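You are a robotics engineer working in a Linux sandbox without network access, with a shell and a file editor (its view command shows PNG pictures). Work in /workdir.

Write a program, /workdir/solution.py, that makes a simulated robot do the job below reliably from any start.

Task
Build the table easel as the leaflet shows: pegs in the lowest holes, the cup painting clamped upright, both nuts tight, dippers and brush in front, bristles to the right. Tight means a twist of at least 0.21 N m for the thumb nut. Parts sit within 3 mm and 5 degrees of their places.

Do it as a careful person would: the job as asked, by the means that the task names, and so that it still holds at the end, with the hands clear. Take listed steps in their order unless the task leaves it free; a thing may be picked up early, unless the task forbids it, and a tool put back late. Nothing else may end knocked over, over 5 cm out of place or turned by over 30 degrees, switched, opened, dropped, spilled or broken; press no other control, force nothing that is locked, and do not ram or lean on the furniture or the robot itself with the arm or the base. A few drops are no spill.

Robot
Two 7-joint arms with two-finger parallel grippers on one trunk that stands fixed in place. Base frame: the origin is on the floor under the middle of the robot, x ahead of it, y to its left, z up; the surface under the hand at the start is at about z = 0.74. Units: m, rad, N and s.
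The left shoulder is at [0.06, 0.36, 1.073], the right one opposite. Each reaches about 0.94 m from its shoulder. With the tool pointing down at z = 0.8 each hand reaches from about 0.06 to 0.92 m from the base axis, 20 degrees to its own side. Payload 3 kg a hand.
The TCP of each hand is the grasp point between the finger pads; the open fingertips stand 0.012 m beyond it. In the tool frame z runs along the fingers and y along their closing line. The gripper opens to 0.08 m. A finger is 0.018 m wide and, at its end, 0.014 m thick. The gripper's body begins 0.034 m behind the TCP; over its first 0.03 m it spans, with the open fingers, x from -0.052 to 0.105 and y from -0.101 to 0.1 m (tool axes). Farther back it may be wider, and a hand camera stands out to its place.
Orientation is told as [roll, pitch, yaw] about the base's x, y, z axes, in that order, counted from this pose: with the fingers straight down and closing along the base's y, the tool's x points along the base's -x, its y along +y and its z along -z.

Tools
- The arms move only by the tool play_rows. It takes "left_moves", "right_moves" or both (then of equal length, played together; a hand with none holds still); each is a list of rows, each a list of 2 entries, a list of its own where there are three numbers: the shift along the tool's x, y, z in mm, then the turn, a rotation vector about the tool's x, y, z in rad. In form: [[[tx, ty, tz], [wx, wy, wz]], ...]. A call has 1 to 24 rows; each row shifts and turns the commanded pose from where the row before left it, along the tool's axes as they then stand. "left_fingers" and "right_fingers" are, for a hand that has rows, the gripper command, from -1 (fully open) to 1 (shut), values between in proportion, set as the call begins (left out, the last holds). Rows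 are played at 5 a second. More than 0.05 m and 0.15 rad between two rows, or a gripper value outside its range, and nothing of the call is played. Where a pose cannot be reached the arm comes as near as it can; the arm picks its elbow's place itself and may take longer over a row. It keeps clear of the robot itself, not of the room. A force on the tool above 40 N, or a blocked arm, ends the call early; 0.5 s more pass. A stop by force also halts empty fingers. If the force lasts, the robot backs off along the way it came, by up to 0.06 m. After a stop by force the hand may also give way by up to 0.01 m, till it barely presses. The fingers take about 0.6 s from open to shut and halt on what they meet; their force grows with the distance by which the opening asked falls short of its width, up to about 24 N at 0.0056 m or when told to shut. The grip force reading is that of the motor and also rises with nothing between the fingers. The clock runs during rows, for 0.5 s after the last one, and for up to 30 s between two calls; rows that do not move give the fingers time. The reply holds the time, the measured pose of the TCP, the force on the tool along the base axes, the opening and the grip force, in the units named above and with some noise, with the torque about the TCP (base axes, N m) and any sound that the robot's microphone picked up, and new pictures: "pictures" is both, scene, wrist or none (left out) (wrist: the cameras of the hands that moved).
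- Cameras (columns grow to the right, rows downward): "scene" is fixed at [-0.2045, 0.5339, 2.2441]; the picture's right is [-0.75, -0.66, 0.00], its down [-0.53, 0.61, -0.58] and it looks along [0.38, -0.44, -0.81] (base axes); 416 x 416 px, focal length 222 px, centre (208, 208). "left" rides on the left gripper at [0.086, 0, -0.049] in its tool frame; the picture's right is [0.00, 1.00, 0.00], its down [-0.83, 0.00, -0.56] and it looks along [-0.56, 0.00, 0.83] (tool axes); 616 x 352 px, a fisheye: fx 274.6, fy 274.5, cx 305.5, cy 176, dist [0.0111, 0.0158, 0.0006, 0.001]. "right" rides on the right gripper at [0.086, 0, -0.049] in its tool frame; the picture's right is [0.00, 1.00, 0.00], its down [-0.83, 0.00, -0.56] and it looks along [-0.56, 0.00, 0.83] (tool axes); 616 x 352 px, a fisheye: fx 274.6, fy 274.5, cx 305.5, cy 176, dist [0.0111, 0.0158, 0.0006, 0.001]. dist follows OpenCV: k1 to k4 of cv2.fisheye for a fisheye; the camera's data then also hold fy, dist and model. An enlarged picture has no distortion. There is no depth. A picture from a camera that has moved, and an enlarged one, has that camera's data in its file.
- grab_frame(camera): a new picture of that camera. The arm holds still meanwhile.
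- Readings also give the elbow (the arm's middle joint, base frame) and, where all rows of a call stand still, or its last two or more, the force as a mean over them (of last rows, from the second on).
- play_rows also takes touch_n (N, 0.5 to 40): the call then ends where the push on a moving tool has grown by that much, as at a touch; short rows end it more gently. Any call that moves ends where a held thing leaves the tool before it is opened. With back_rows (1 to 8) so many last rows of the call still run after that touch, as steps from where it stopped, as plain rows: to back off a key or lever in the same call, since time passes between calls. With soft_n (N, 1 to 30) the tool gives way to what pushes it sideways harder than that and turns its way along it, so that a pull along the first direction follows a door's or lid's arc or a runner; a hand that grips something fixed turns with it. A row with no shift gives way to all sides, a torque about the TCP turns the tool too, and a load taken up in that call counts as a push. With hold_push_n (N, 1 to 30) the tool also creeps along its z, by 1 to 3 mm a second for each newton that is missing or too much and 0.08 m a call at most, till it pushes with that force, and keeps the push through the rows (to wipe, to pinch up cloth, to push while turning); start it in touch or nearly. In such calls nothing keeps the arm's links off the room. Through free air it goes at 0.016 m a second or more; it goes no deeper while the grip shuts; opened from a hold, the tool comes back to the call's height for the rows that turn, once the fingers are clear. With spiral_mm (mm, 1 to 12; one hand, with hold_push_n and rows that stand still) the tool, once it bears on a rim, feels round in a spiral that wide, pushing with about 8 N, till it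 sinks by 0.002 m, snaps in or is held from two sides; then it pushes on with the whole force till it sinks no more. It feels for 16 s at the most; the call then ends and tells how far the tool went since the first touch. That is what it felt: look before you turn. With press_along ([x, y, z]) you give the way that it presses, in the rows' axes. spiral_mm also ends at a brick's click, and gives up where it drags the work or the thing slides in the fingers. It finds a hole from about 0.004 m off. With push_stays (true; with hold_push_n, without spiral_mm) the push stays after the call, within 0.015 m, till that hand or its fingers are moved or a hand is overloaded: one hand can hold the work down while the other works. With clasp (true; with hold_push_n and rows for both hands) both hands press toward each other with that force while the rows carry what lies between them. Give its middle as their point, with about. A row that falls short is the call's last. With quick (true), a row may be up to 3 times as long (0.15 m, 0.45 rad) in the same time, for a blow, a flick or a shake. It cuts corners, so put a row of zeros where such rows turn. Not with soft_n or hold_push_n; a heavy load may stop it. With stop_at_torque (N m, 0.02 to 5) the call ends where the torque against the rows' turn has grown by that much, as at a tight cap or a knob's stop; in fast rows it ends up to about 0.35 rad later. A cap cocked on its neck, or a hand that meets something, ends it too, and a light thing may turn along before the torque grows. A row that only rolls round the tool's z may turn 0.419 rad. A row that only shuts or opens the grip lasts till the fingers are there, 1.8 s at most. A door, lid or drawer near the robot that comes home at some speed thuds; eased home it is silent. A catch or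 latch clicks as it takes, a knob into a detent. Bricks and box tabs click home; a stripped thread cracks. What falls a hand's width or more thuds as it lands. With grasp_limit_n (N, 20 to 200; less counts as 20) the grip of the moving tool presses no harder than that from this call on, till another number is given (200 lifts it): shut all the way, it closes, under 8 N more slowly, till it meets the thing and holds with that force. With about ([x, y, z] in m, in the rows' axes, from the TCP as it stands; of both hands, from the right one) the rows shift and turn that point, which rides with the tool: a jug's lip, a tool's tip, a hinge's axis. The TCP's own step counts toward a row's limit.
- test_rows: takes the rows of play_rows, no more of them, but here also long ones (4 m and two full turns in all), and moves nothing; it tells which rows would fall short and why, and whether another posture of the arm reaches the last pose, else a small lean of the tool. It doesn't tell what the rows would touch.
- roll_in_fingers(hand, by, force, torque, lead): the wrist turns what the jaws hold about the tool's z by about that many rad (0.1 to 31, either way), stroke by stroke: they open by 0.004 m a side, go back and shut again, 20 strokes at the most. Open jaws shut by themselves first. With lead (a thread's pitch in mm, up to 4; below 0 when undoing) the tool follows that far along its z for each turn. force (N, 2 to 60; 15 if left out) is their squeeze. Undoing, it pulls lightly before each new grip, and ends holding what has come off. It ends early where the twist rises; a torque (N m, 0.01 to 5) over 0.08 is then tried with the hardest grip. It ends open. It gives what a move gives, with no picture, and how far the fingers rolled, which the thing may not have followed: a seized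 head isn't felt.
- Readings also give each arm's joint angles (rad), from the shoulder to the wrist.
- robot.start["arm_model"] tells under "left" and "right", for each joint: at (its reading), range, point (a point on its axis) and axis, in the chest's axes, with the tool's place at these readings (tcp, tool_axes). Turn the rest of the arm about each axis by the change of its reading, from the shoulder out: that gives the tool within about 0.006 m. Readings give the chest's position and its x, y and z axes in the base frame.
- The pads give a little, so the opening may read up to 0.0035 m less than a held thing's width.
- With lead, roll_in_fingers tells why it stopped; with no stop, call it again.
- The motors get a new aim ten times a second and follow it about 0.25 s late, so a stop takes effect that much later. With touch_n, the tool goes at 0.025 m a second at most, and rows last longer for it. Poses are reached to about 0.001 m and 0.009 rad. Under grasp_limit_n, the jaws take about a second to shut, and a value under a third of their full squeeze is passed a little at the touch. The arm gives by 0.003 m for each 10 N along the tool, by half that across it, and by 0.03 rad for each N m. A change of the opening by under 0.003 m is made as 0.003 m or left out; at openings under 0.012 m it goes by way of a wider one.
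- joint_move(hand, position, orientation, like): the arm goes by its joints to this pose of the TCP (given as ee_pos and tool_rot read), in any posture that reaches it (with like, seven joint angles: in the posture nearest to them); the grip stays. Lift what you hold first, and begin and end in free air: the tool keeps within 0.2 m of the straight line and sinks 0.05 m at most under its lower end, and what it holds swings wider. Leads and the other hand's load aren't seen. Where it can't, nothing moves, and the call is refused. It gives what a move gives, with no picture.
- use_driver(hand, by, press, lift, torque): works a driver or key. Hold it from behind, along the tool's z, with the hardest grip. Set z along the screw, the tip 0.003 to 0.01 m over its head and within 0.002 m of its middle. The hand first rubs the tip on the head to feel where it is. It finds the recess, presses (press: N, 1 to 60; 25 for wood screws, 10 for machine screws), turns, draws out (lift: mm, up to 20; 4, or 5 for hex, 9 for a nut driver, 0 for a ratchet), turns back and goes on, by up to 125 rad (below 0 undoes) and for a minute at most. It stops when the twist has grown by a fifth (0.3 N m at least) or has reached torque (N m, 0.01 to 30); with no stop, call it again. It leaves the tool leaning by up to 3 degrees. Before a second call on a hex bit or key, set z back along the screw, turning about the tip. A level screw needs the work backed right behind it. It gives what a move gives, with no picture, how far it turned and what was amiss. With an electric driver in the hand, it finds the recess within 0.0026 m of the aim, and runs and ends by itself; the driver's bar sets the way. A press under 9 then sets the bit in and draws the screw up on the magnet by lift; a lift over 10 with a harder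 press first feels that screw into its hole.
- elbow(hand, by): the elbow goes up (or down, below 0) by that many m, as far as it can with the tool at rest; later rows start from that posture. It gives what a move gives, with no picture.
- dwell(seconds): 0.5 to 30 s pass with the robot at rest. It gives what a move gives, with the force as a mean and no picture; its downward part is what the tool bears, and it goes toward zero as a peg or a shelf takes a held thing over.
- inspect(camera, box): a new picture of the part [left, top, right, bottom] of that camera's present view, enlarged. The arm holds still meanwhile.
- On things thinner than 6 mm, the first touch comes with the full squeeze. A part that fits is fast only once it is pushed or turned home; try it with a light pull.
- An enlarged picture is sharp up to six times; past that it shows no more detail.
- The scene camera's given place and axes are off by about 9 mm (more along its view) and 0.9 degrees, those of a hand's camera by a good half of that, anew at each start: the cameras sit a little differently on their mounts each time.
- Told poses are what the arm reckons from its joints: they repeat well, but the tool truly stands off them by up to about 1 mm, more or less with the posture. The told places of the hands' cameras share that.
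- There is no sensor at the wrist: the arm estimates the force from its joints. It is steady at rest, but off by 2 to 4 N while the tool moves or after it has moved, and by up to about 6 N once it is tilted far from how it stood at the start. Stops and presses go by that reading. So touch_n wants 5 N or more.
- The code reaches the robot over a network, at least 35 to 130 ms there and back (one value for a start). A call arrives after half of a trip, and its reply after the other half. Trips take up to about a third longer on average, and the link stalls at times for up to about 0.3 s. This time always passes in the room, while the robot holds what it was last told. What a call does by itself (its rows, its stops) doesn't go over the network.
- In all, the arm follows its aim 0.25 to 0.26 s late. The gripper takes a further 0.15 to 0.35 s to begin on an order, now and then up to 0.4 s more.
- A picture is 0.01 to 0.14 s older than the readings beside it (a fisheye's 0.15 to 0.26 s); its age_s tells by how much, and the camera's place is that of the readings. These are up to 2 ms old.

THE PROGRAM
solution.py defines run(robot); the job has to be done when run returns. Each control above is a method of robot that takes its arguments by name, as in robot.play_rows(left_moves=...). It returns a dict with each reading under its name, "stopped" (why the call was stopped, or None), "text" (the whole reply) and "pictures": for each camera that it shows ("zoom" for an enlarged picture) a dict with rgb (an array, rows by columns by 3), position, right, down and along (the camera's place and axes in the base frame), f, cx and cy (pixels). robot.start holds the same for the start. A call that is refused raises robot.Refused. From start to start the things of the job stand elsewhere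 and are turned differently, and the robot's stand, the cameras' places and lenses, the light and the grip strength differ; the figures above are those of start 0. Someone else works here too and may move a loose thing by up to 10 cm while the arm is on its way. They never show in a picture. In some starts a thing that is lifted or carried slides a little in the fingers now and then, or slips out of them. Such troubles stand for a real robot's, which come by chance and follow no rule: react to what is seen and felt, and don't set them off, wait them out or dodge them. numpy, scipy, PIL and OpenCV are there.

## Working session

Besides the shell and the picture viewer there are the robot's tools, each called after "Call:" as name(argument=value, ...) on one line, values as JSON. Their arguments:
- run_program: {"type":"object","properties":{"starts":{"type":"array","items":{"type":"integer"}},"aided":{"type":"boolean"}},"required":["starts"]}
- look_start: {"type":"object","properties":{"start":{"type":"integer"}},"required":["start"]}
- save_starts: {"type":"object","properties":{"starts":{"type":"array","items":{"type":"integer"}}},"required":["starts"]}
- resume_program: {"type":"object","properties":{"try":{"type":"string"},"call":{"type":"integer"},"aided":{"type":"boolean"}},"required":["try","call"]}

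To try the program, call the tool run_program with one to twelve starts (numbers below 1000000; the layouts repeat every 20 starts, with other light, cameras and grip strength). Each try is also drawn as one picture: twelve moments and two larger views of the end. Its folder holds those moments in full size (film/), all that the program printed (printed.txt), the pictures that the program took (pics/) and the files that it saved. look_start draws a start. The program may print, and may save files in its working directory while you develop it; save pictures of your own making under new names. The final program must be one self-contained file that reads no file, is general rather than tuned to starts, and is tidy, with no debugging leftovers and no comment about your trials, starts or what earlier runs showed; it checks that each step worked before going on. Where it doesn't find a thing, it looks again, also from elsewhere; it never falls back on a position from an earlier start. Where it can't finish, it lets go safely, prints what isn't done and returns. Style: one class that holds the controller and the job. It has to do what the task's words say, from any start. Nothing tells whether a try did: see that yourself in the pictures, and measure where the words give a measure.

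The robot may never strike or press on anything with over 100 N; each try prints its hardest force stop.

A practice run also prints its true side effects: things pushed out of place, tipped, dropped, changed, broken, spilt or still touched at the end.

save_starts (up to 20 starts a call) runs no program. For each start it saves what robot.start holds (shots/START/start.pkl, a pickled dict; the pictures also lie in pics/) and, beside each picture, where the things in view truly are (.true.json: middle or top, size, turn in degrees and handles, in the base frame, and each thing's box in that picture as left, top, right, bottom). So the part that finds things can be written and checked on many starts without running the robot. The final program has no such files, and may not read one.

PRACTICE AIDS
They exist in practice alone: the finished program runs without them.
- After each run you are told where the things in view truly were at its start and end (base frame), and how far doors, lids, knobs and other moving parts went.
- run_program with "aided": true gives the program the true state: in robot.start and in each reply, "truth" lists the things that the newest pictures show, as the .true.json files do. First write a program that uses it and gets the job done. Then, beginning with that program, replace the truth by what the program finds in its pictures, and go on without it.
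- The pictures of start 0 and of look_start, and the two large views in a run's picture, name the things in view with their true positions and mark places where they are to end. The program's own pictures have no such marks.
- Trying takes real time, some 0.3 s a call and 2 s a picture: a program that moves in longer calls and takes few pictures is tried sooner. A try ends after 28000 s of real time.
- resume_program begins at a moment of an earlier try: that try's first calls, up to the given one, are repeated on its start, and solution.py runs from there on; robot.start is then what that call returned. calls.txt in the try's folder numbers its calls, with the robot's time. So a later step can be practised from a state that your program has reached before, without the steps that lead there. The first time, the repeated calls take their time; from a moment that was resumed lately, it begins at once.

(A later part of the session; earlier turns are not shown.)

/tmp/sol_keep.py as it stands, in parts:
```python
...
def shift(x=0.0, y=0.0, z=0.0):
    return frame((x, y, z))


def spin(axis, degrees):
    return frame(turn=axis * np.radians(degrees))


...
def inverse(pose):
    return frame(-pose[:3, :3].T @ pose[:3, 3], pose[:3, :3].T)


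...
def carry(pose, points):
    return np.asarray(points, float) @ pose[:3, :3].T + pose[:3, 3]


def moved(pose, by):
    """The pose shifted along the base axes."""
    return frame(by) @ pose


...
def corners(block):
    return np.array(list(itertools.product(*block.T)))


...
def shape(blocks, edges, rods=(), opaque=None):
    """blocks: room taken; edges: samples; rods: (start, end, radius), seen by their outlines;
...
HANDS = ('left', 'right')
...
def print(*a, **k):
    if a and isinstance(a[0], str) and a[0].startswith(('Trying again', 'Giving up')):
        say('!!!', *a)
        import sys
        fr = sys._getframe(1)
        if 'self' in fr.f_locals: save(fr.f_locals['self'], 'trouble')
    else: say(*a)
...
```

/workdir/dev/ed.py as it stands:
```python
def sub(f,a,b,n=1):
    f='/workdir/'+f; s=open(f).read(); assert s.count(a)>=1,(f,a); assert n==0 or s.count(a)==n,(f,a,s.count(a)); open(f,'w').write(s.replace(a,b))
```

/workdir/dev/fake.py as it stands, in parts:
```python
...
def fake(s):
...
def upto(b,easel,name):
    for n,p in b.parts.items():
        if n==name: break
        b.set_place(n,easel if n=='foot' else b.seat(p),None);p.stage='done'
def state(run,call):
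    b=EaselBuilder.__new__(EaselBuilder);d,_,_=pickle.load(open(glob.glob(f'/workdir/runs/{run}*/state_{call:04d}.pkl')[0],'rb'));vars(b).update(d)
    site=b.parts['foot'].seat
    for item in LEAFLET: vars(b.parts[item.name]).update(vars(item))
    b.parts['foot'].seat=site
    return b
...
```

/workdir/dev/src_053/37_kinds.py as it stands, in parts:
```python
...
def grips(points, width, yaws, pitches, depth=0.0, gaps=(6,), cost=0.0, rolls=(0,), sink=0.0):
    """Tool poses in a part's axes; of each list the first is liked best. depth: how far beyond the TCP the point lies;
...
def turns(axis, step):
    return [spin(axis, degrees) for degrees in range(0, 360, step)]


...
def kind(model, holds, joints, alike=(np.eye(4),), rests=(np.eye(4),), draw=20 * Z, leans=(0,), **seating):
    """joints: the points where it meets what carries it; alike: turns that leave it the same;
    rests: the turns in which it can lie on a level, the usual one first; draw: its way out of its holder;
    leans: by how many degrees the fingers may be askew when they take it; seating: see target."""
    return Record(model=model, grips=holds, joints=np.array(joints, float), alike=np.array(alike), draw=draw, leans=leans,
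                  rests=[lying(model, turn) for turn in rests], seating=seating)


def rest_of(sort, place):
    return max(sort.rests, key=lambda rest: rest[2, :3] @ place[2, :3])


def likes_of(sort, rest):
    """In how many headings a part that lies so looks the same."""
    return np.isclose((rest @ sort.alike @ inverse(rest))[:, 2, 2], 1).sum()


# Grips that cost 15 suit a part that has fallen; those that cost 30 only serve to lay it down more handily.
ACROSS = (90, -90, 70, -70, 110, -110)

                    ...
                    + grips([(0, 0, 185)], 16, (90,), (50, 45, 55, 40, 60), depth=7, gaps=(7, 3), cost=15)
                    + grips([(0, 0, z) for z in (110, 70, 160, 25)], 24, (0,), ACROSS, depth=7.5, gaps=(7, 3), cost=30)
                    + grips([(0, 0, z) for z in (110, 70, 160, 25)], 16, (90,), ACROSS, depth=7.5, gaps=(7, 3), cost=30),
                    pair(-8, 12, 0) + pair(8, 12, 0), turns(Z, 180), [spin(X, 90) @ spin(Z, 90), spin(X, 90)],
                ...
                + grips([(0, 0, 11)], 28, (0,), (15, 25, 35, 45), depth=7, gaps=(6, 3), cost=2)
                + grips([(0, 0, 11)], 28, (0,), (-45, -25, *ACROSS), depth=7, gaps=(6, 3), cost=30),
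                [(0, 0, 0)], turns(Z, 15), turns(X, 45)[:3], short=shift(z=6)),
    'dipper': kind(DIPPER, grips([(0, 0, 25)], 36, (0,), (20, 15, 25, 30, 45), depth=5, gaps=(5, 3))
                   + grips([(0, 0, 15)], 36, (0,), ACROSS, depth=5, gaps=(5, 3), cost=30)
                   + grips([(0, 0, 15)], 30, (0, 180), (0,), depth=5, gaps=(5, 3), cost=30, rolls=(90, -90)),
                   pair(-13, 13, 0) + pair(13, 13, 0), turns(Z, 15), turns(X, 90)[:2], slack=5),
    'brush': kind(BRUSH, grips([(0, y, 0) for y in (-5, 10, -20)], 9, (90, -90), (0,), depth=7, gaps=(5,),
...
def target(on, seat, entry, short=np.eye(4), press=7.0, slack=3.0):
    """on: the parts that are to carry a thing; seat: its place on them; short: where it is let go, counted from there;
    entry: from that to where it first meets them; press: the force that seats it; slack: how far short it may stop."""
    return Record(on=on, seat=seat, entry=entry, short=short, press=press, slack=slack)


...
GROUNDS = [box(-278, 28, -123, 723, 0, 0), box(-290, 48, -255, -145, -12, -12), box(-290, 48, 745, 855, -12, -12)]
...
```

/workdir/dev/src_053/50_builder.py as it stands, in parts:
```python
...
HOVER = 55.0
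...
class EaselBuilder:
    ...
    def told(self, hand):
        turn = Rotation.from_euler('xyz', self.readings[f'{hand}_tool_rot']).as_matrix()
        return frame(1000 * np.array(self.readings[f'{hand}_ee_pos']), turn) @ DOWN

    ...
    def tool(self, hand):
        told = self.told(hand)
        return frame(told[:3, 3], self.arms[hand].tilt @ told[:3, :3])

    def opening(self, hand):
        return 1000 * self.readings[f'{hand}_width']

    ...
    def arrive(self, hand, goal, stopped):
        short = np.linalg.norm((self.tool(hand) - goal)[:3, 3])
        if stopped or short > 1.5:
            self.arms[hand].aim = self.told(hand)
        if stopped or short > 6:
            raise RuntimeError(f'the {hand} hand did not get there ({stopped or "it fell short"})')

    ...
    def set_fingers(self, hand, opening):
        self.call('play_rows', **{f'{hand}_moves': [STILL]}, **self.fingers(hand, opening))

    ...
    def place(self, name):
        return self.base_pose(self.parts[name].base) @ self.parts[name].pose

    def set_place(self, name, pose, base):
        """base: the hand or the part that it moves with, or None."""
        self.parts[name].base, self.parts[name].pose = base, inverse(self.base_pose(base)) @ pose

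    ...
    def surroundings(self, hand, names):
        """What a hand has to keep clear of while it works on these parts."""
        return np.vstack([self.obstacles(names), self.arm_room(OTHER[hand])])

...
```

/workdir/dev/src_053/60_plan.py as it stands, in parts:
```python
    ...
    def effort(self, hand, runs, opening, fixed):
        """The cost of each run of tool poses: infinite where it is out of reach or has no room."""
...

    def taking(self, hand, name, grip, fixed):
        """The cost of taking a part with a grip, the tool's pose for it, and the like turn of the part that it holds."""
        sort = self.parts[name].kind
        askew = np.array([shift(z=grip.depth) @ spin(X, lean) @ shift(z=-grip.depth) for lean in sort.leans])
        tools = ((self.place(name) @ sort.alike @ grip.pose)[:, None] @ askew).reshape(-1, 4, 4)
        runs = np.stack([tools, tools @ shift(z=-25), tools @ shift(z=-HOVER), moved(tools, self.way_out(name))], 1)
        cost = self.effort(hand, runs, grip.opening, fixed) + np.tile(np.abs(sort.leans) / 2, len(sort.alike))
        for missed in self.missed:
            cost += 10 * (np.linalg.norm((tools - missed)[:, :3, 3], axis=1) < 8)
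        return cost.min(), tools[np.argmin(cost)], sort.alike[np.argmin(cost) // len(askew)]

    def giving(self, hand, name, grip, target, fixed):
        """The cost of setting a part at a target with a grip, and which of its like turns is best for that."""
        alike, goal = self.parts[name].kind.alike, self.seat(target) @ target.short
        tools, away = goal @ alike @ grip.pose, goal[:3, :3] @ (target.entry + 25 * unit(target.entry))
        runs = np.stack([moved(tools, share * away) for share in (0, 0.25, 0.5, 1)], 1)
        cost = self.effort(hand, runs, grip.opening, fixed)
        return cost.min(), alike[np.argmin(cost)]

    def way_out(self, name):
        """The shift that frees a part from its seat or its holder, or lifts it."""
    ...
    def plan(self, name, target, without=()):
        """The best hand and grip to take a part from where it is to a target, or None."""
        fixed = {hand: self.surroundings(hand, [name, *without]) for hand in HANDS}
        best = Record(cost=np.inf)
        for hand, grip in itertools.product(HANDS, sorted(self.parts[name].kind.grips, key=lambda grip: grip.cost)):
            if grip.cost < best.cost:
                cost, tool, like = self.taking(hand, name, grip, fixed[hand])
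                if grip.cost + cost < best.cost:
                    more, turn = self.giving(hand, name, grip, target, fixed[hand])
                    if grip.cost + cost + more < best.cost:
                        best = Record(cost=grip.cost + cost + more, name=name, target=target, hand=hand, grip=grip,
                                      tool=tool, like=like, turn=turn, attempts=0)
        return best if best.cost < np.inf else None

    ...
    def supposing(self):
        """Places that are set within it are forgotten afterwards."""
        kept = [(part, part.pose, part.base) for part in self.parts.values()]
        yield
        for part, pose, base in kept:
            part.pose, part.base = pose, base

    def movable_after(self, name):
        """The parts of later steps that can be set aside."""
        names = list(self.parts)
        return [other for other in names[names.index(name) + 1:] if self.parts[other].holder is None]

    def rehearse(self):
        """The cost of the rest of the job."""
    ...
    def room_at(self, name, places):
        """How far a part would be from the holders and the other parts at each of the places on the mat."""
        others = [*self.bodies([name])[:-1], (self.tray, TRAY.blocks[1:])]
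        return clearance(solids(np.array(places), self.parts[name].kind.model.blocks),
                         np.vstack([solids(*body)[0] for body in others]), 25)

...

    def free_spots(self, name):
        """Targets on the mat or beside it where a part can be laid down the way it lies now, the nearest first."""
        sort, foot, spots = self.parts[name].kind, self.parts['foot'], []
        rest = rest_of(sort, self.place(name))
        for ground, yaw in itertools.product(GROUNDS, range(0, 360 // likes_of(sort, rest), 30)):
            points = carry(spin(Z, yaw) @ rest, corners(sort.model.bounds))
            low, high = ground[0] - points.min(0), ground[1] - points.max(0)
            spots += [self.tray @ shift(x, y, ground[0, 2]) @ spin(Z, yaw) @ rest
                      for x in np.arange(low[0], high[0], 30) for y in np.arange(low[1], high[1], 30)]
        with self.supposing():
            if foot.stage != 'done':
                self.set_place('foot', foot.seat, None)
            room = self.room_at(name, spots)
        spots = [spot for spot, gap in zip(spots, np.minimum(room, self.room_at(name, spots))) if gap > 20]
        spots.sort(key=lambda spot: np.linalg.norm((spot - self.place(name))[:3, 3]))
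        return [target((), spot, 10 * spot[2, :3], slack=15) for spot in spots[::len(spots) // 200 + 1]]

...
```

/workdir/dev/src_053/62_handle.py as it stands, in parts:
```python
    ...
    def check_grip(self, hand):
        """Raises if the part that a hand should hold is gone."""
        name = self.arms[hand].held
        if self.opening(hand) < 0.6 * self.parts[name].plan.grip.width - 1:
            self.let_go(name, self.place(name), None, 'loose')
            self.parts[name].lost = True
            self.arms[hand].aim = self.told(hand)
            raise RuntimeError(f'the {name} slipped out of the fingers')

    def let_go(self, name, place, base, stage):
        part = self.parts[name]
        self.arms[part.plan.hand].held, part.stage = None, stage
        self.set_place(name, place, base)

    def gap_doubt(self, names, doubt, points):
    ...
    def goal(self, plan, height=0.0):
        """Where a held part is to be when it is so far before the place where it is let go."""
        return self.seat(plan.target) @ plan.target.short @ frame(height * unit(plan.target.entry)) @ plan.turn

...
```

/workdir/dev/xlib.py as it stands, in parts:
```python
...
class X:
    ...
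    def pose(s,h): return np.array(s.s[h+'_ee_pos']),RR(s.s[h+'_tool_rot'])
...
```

View /tmp/a.png

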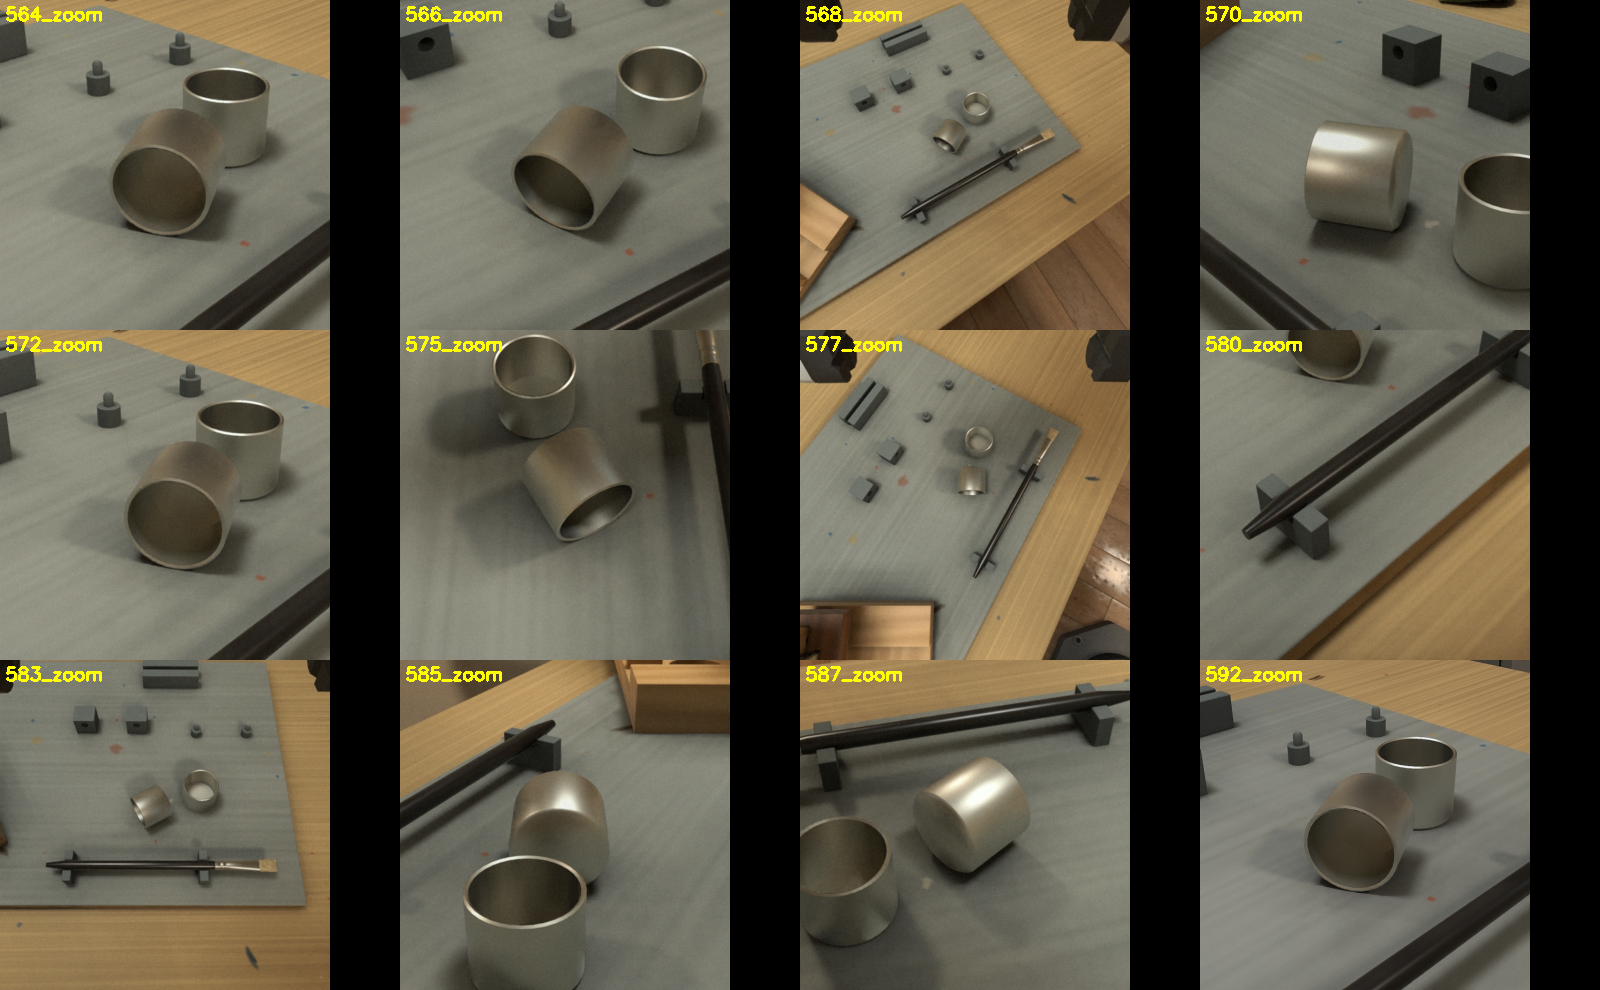

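```bash
cd /workdir; cat dev/ed.py; cat > /tmp/e1.py <<'P'
exec(open('/workdir/dev/ed.py').read())
# ---- slips and bumps
sub('src/62_handle.py','''        if self.opening(hand) < 0.6 * self.parts[name].plan.grip.width - 1:
            self.let_go(name, self.place(name), None, 'loose')
            self.parts[name].lost = True
            self.arms[hand].aim = self.told(hand)
            raise RuntimeError(f'the {name} slipped out of the fingers')
''','''        if self.opening(hand) < 0.6 * self.parts[name].plan.grip.width - 1:
            self.abandon(name)
            raise RuntimeError(f'the {name} slipped out of the fingers')

    def abandon(self, name):
        """Opens the fingers where they are, so that they drag nothing along; the part has to be found again."""
        part, hand = self.parts[name], self.parts[name].plan.hand
        self.let_go(name, self.place(name), None, 'loose')
        part.lost, self.arms[hand].aim = True, self.told(hand)
        self.set_fingers(hand, part.plan.grip.opening)
''')
sub('src/50_builder.py','''        short = np.linalg.norm((self.tool(hand) - goal)[:3, 3])
        if stopped or short > 1.5:
            self.arms[hand].aim = self.told(hand)
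''','''        """Raises if a move did not end at its goal. A load that is stopped a second time is left on what it met."""
        arm, short = self.arms[hand], np.linalg.norm((self.tool(hand) - goal)[:3, 3])
        if stopped or short > 1.5:
            arm.aim = self.told(hand)
        if stopped and arm.held:
            plan = self.parts[arm.held].plan
            plan.stops += 1
            if plan.stops > 1:
                self.abandon(arm.held)
''')
sub('src/60_plan.py','turn=turn, attempts=0)','turn=turn, attempts=0, stops=0)')
# ---- planning
sub('src/60_plan.py','''    def taking(self, hand, name, grip, fixed):
        """The cost of taking a part with a grip, the tool's pose for it, and the like turn of the part that it holds."""
        sort = self.parts[name].kind
        askew = np.array([shift(z=grip.depth) @ spin(X, lean) @ shift(z=-grip.depth) for lean in sort.leans])
        tools = ((self.place(name) @ sort.alike @ grip.pose)[:, None] @ askew).reshape(-1, 4, 4)
        runs = np.stack([tools, tools @ shift(z=-25), tools @ shift(z=-HOVER), moved(tools, self.way_out(name))], 1)
        cost = self.effort(hand, runs, grip.opening, fixed) + np.tile(np.abs(sort.leans) / 2, len(sort.alike))
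''','''    def fetching(self, hand, tools, way_out, grip, fixed):
        """The cost of coming to each of the tool poses along the fingers, and of leaving it by a shift."""
        runs = np.stack([tools, tools @ shift(z=-25), tools @ shift(z=-HOVER), moved(tools, way_out)], -3)
        return self.effort(hand, runs.reshape(-1, 4, 4, 4), grip.opening, fixed).reshape(tools.shape[:-2])

    def taking(self, hand, name, grip, fixed):
        """The cost of taking a part with a grip, the tool's pose for it, and the like turn of the part that it holds."""
        sort = self.parts[name].kind
        askew = np.array([shift(z=grip.depth) @ spin(X, lean) @ shift(z=-grip.depth) for lean in sort.leans])
        tools = ((self.place(name) @ sort.alike @ grip.pose)[:, None] @ askew).reshape(-1, 4, 4)
        cost = self.fetching(hand, tools, self.way_out(name), grip, fixed) + np.tile(np.abs(sort.leans) / 2, len(sort.alike))
''')
s=open('/workdir/src/60_plan.py').read()
i=s.index('    def free_spots(self, name):')
s=s[:i]+'''    def free_spots(self, name, rests):
        """Targets on the mat or beside it where a part can be laid down in one of the rests, the nearest first."""
        sort, foot, chosen = self.parts[name].kind, self.parts['foot'], []
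        for rest in rests:
            spots = []
            for ground, yaw in itertools.product(GROUNDS, range(0, 360 // likes_of(sort, rest), 30)):
                points = carry(spin(Z, yaw) @ rest, corners(sort.model.bounds))
                low, high = ground[0] - points.min(0), ground[1] - points.max(0)
                spots += [self.tray @ shift(x, y, ground[0, 2]) @ spin(Z, yaw) @ rest
                          for x in np.arange(low[0], high[0], 30) for y in np.arange(low[1], high[1], 30)]
            with self.supposing():
                if foot.stage != 'done':
                    self.set_place('foot', foot.seat, None)
                room = self.room_at(name, spots)
            spots = [spot for spot, gap in zip(spots, np.minimum(room, self.room_at(name, spots))) if gap > 20]
            chosen += spots[::len(spots) // 200 + 1]
        chosen.sort(key=lambda spot: np.linalg.norm((spot - self.place(name))[:3, 3]))
        return [target((), spot, 10 * spot[2, :3], slack=15) for spot in chosen]

    def set_aside(self, name, possible, without):
        """The best plan to lay a part on a free spot, the way it lies now, so that something becomes possible, or None."""
        plans = []
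        for spot in self.free_spots(name, [rest_of(self.parts[name].kind, self.place(name))]):
            with self.supposing():
                self.set_place(name, spot.seat, None)
                helps = len(plans) < 8 and possible(without)
            plan = helps and self.plan(name, spot)
            if plan:
                with self.supposing():
                    self.set_place(name, spot.seat, None)
                    plans.append((plan.cost + self.rehearse(), plan))
        return min(plans, key=lambda item: item[0])[1] if plans else None

    def make_room(self, name, possible):
        """A plan to set aside one of the fewest parts of later steps without which something is possible, or None."""
        movable = self.movable_after(name)
        for count in range(1, len(movable) + 1) if possible(movable) else ():
            groups = [set(group) for group in itertools.combinations(movable, count) if possible(group)]
            plans = (self.set_aside(other, possible, group - {other}) for group in groups for other in sorted(group))
            if groups:
                return next(filter(None, plans), None)
        return None

    def relay(self, name):
        """The first plan of the cheapest chain that takes a part to its seat by way of free spots, or None.
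        At each spot the part is laid down, perhaps turned over, and taken with another grip or by the other hand."""
        part, spots = self.parts[name], self.free_spots(name, self.parts[name].kind.rests)
        places = np.array([self.place(name), *(spot.seat for spot in spots)])[:, None] @ part.kind.alike
        fixed = {hand: self.surroundings(hand, [name]) for hand in HANDS}
        holds = list(itertools.product(HANDS, part.kind.grips))
        table = np.array([np.hstack([self.fetching(hand, some @ grip.pose, 35 * Z, grip, fixed[hand]).min(1)
                                     for some in np.array_split(places, 1 + places.size // 30000)]) + grip.cost / 2
                          for hand, grip in holds])
        from_hold = np.array([self.giving(hand, name, grip, part, fixed[hand])[0] + grip.cost / 2 for hand, grip in holds])
        for _ in range(4):
            from_place = (table + from_hold[:, None]).min(0) + 20
            from_hold = np.minimum(from_hold, (table + from_place).min(1))
        costs = ((table[:, :1] + table).min(0) + from_place)[1:] + np.arange(len(spots)) / 50
        plans = (self.plan(name, spots[best]) for best in np.argsort(costs)[:10] if costs[best] < np.inf)
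        return next(filter(None, plans), None)

    def detour(self, name):
        """A plan to lay the part, or one that is in its way, elsewhere so that it can be put in its seat afterwards."""
        part = self.parts[name]

        def brought(without):
            return self.plan(name, part, without)

        def taken(without):
            fixed = {hand: self.surroundings(hand, [name, *without]) for hand in HANDS}
            return any(self.taking(hand, name, grip, fixed[hand])[0] < np.inf for hand in HANDS for grip in part.kind.grips)

        plan = self.make_room(name, brought) or (self.relay(name) if taken(()) else self.make_room(name, taken))
        if not plan:
            part.lost = True
            raise RuntimeError(f'no hand can bring the {name} to its seat')
        return plan
'''
open('/workdir/src/60_plan.py','w').write(s)
# ---- grips and rests
sub('src/37_kinds.py','for z in (110, 70, 160, 25)], 24','for z in ALONG], 24')
sub('src/37_kinds.py','for z in (110, 70, 160, 25)], 16','for z in ALONG], 16')
sub('src/37_kinds.py','ACROSS = (90, -90, 70, -70, 110, -110)','ACROSS, ALONG = (90, -90, 70, -70, 110, -110), (110, 70, 150, 20, 198)')
sub('src/37_kinds.py','''                + grips([(0, 0, 11)], 28, (0,), (-45, -25, *ACROSS), depth=7, gaps=(6, 3), cost=30),
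                [(0, 0, 0)], turns(Z, 15), turns(X, 45)[:3], short=shift(z=6)),''','''                + grips([(0, 0, 11)], 28, (0,), (-45, -25, *ACROSS), depth=7, gaps=(6, 3), cost=30)
                + grips([(0, 0, 9)], 28, (0,), (180, 160, -145, -140), depth=12, gaps=(6, 3), cost=30),
                [(0, 0, 0)], turns(Z, 15), [spin(X, tip) for tip in (0, 180, 45, 90)], short=shift(z=6)),''')
sub('src/37_kinds.py','''(20, 15, 25, 30, 45), depth=5, gaps=(5, 3))
                   + grips([(0, 0, 15)], 36, (0,), ACROSS, depth=5, gaps=(5, 3), cost=30)''','''(20, 15, 25, 30, 38, 45), depth=5, gaps=(5, 3))
                   + grips([(0, 0, 15)], 36, (0,), (*ACROSS, 180, -142, 128, -52), depth=9, gaps=(5, 3), cost=30)''')
sub('src/37_kinds.py','turns(X, 90)[:2]','turns(X, 90)[:3]')
P
python3 /tmp/e1.py; cat > /tmp/w2.py <<'P'
import sys
exec(open('/workdir/dev/fake.py').read())
def chain(b,name):
    part=b.parts[name];out=[];t=time.time()
    for k in range(7):
        p=b.plan(name,part)
        if p: return out+[f'seat {p.hand} {p.cost:.0f}'],time.time()-t
        try: p=b.detour(name)
        except RuntimeError as e: return out+['FAIL'],time.time()-t
        so=b.parts[p.name].kind
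        b.set_place(p.name,p.target.seat,None);c=carry(inverse(b.tray)@p.target.seat,so.model.bounds.mean(0))
        out.append(f"{p.name if p.name!=name else ''} {p.hand} c{p.cost:.0f} p{np.degrees(np.arctan2(p.grip.pose[0,2],-p.grip.pose[2,2])):.0f} ->rest{[i for i,r in enumerate(so.rests) if r is rest_of(so,p.target.seat)][0]} ({c[0]:.0f},{c[1]:.0f})")
    return out+['LOOP'],time.time()-t
if __name__=='__main__':
    b=state('057_start203',113); print(chain(b,'left upright'))
    for name,rests in(('right dipper',(1,1,2)),('left nut',(1,1,2,3))):
      for k,r in enumerate(rests):
        b=fake(3); upto(b,shift(682,21,752)@spin(Z,29),name)
        b.set_place('left dipper',shift(722,-321,752),None)
        b.set_place(name,shift(704,-260,752)@spin(Z,209+90*k)@b.parts[name].kind.rests[r],None)
        print(name,r,chain(b,name),flush=True)
P
timeout 570 python3 /tmp/w2.py
```

```text
def sub(f,a,b,n=1):
    f='/workdir/'+f; s=open(f).read(); assert s.count(a)>=1,(f,a); assert n==0 or s.count(a)==n,(f,a,s.count(a)); open(f,'w').write(s.replace(a,b))
([' left c41 p66 ->rest1 (-108,783)', 'seat left 31'], 3.096328020095825)
right dipper 1 ([' right c31 p90 ->rest1 (-182,-240)', 'seat right 17'], 27.187807083129883)
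right dipper 1 ([' right c35 p29 ->rest1 (-182,-240)', 'seat right 17'], 26.0276882648468)
right dipper 2 ([' right c74 p-142 ->rest1 (-182,-210)', ' right c20 p45 ->rest0 (-200,-105)', 'seat right 0'], 51.16273283958435)
left nut 1 ([' right c77 p-145 ->rest3 (-264,583)', 'seat left 8'], 25.522839307785034)
left nut 1 ([' right c77 p-145 ->rest3 (-264,583)', 'seat left 8'], 25.039345502853394)
left nut 2 (['seat right 3'], 0.06365513801574707)
left nut 3 ([' right c39 p-70 ->rest2 (-198,47)', 'seat right 4'], 25.023772954940796)
```

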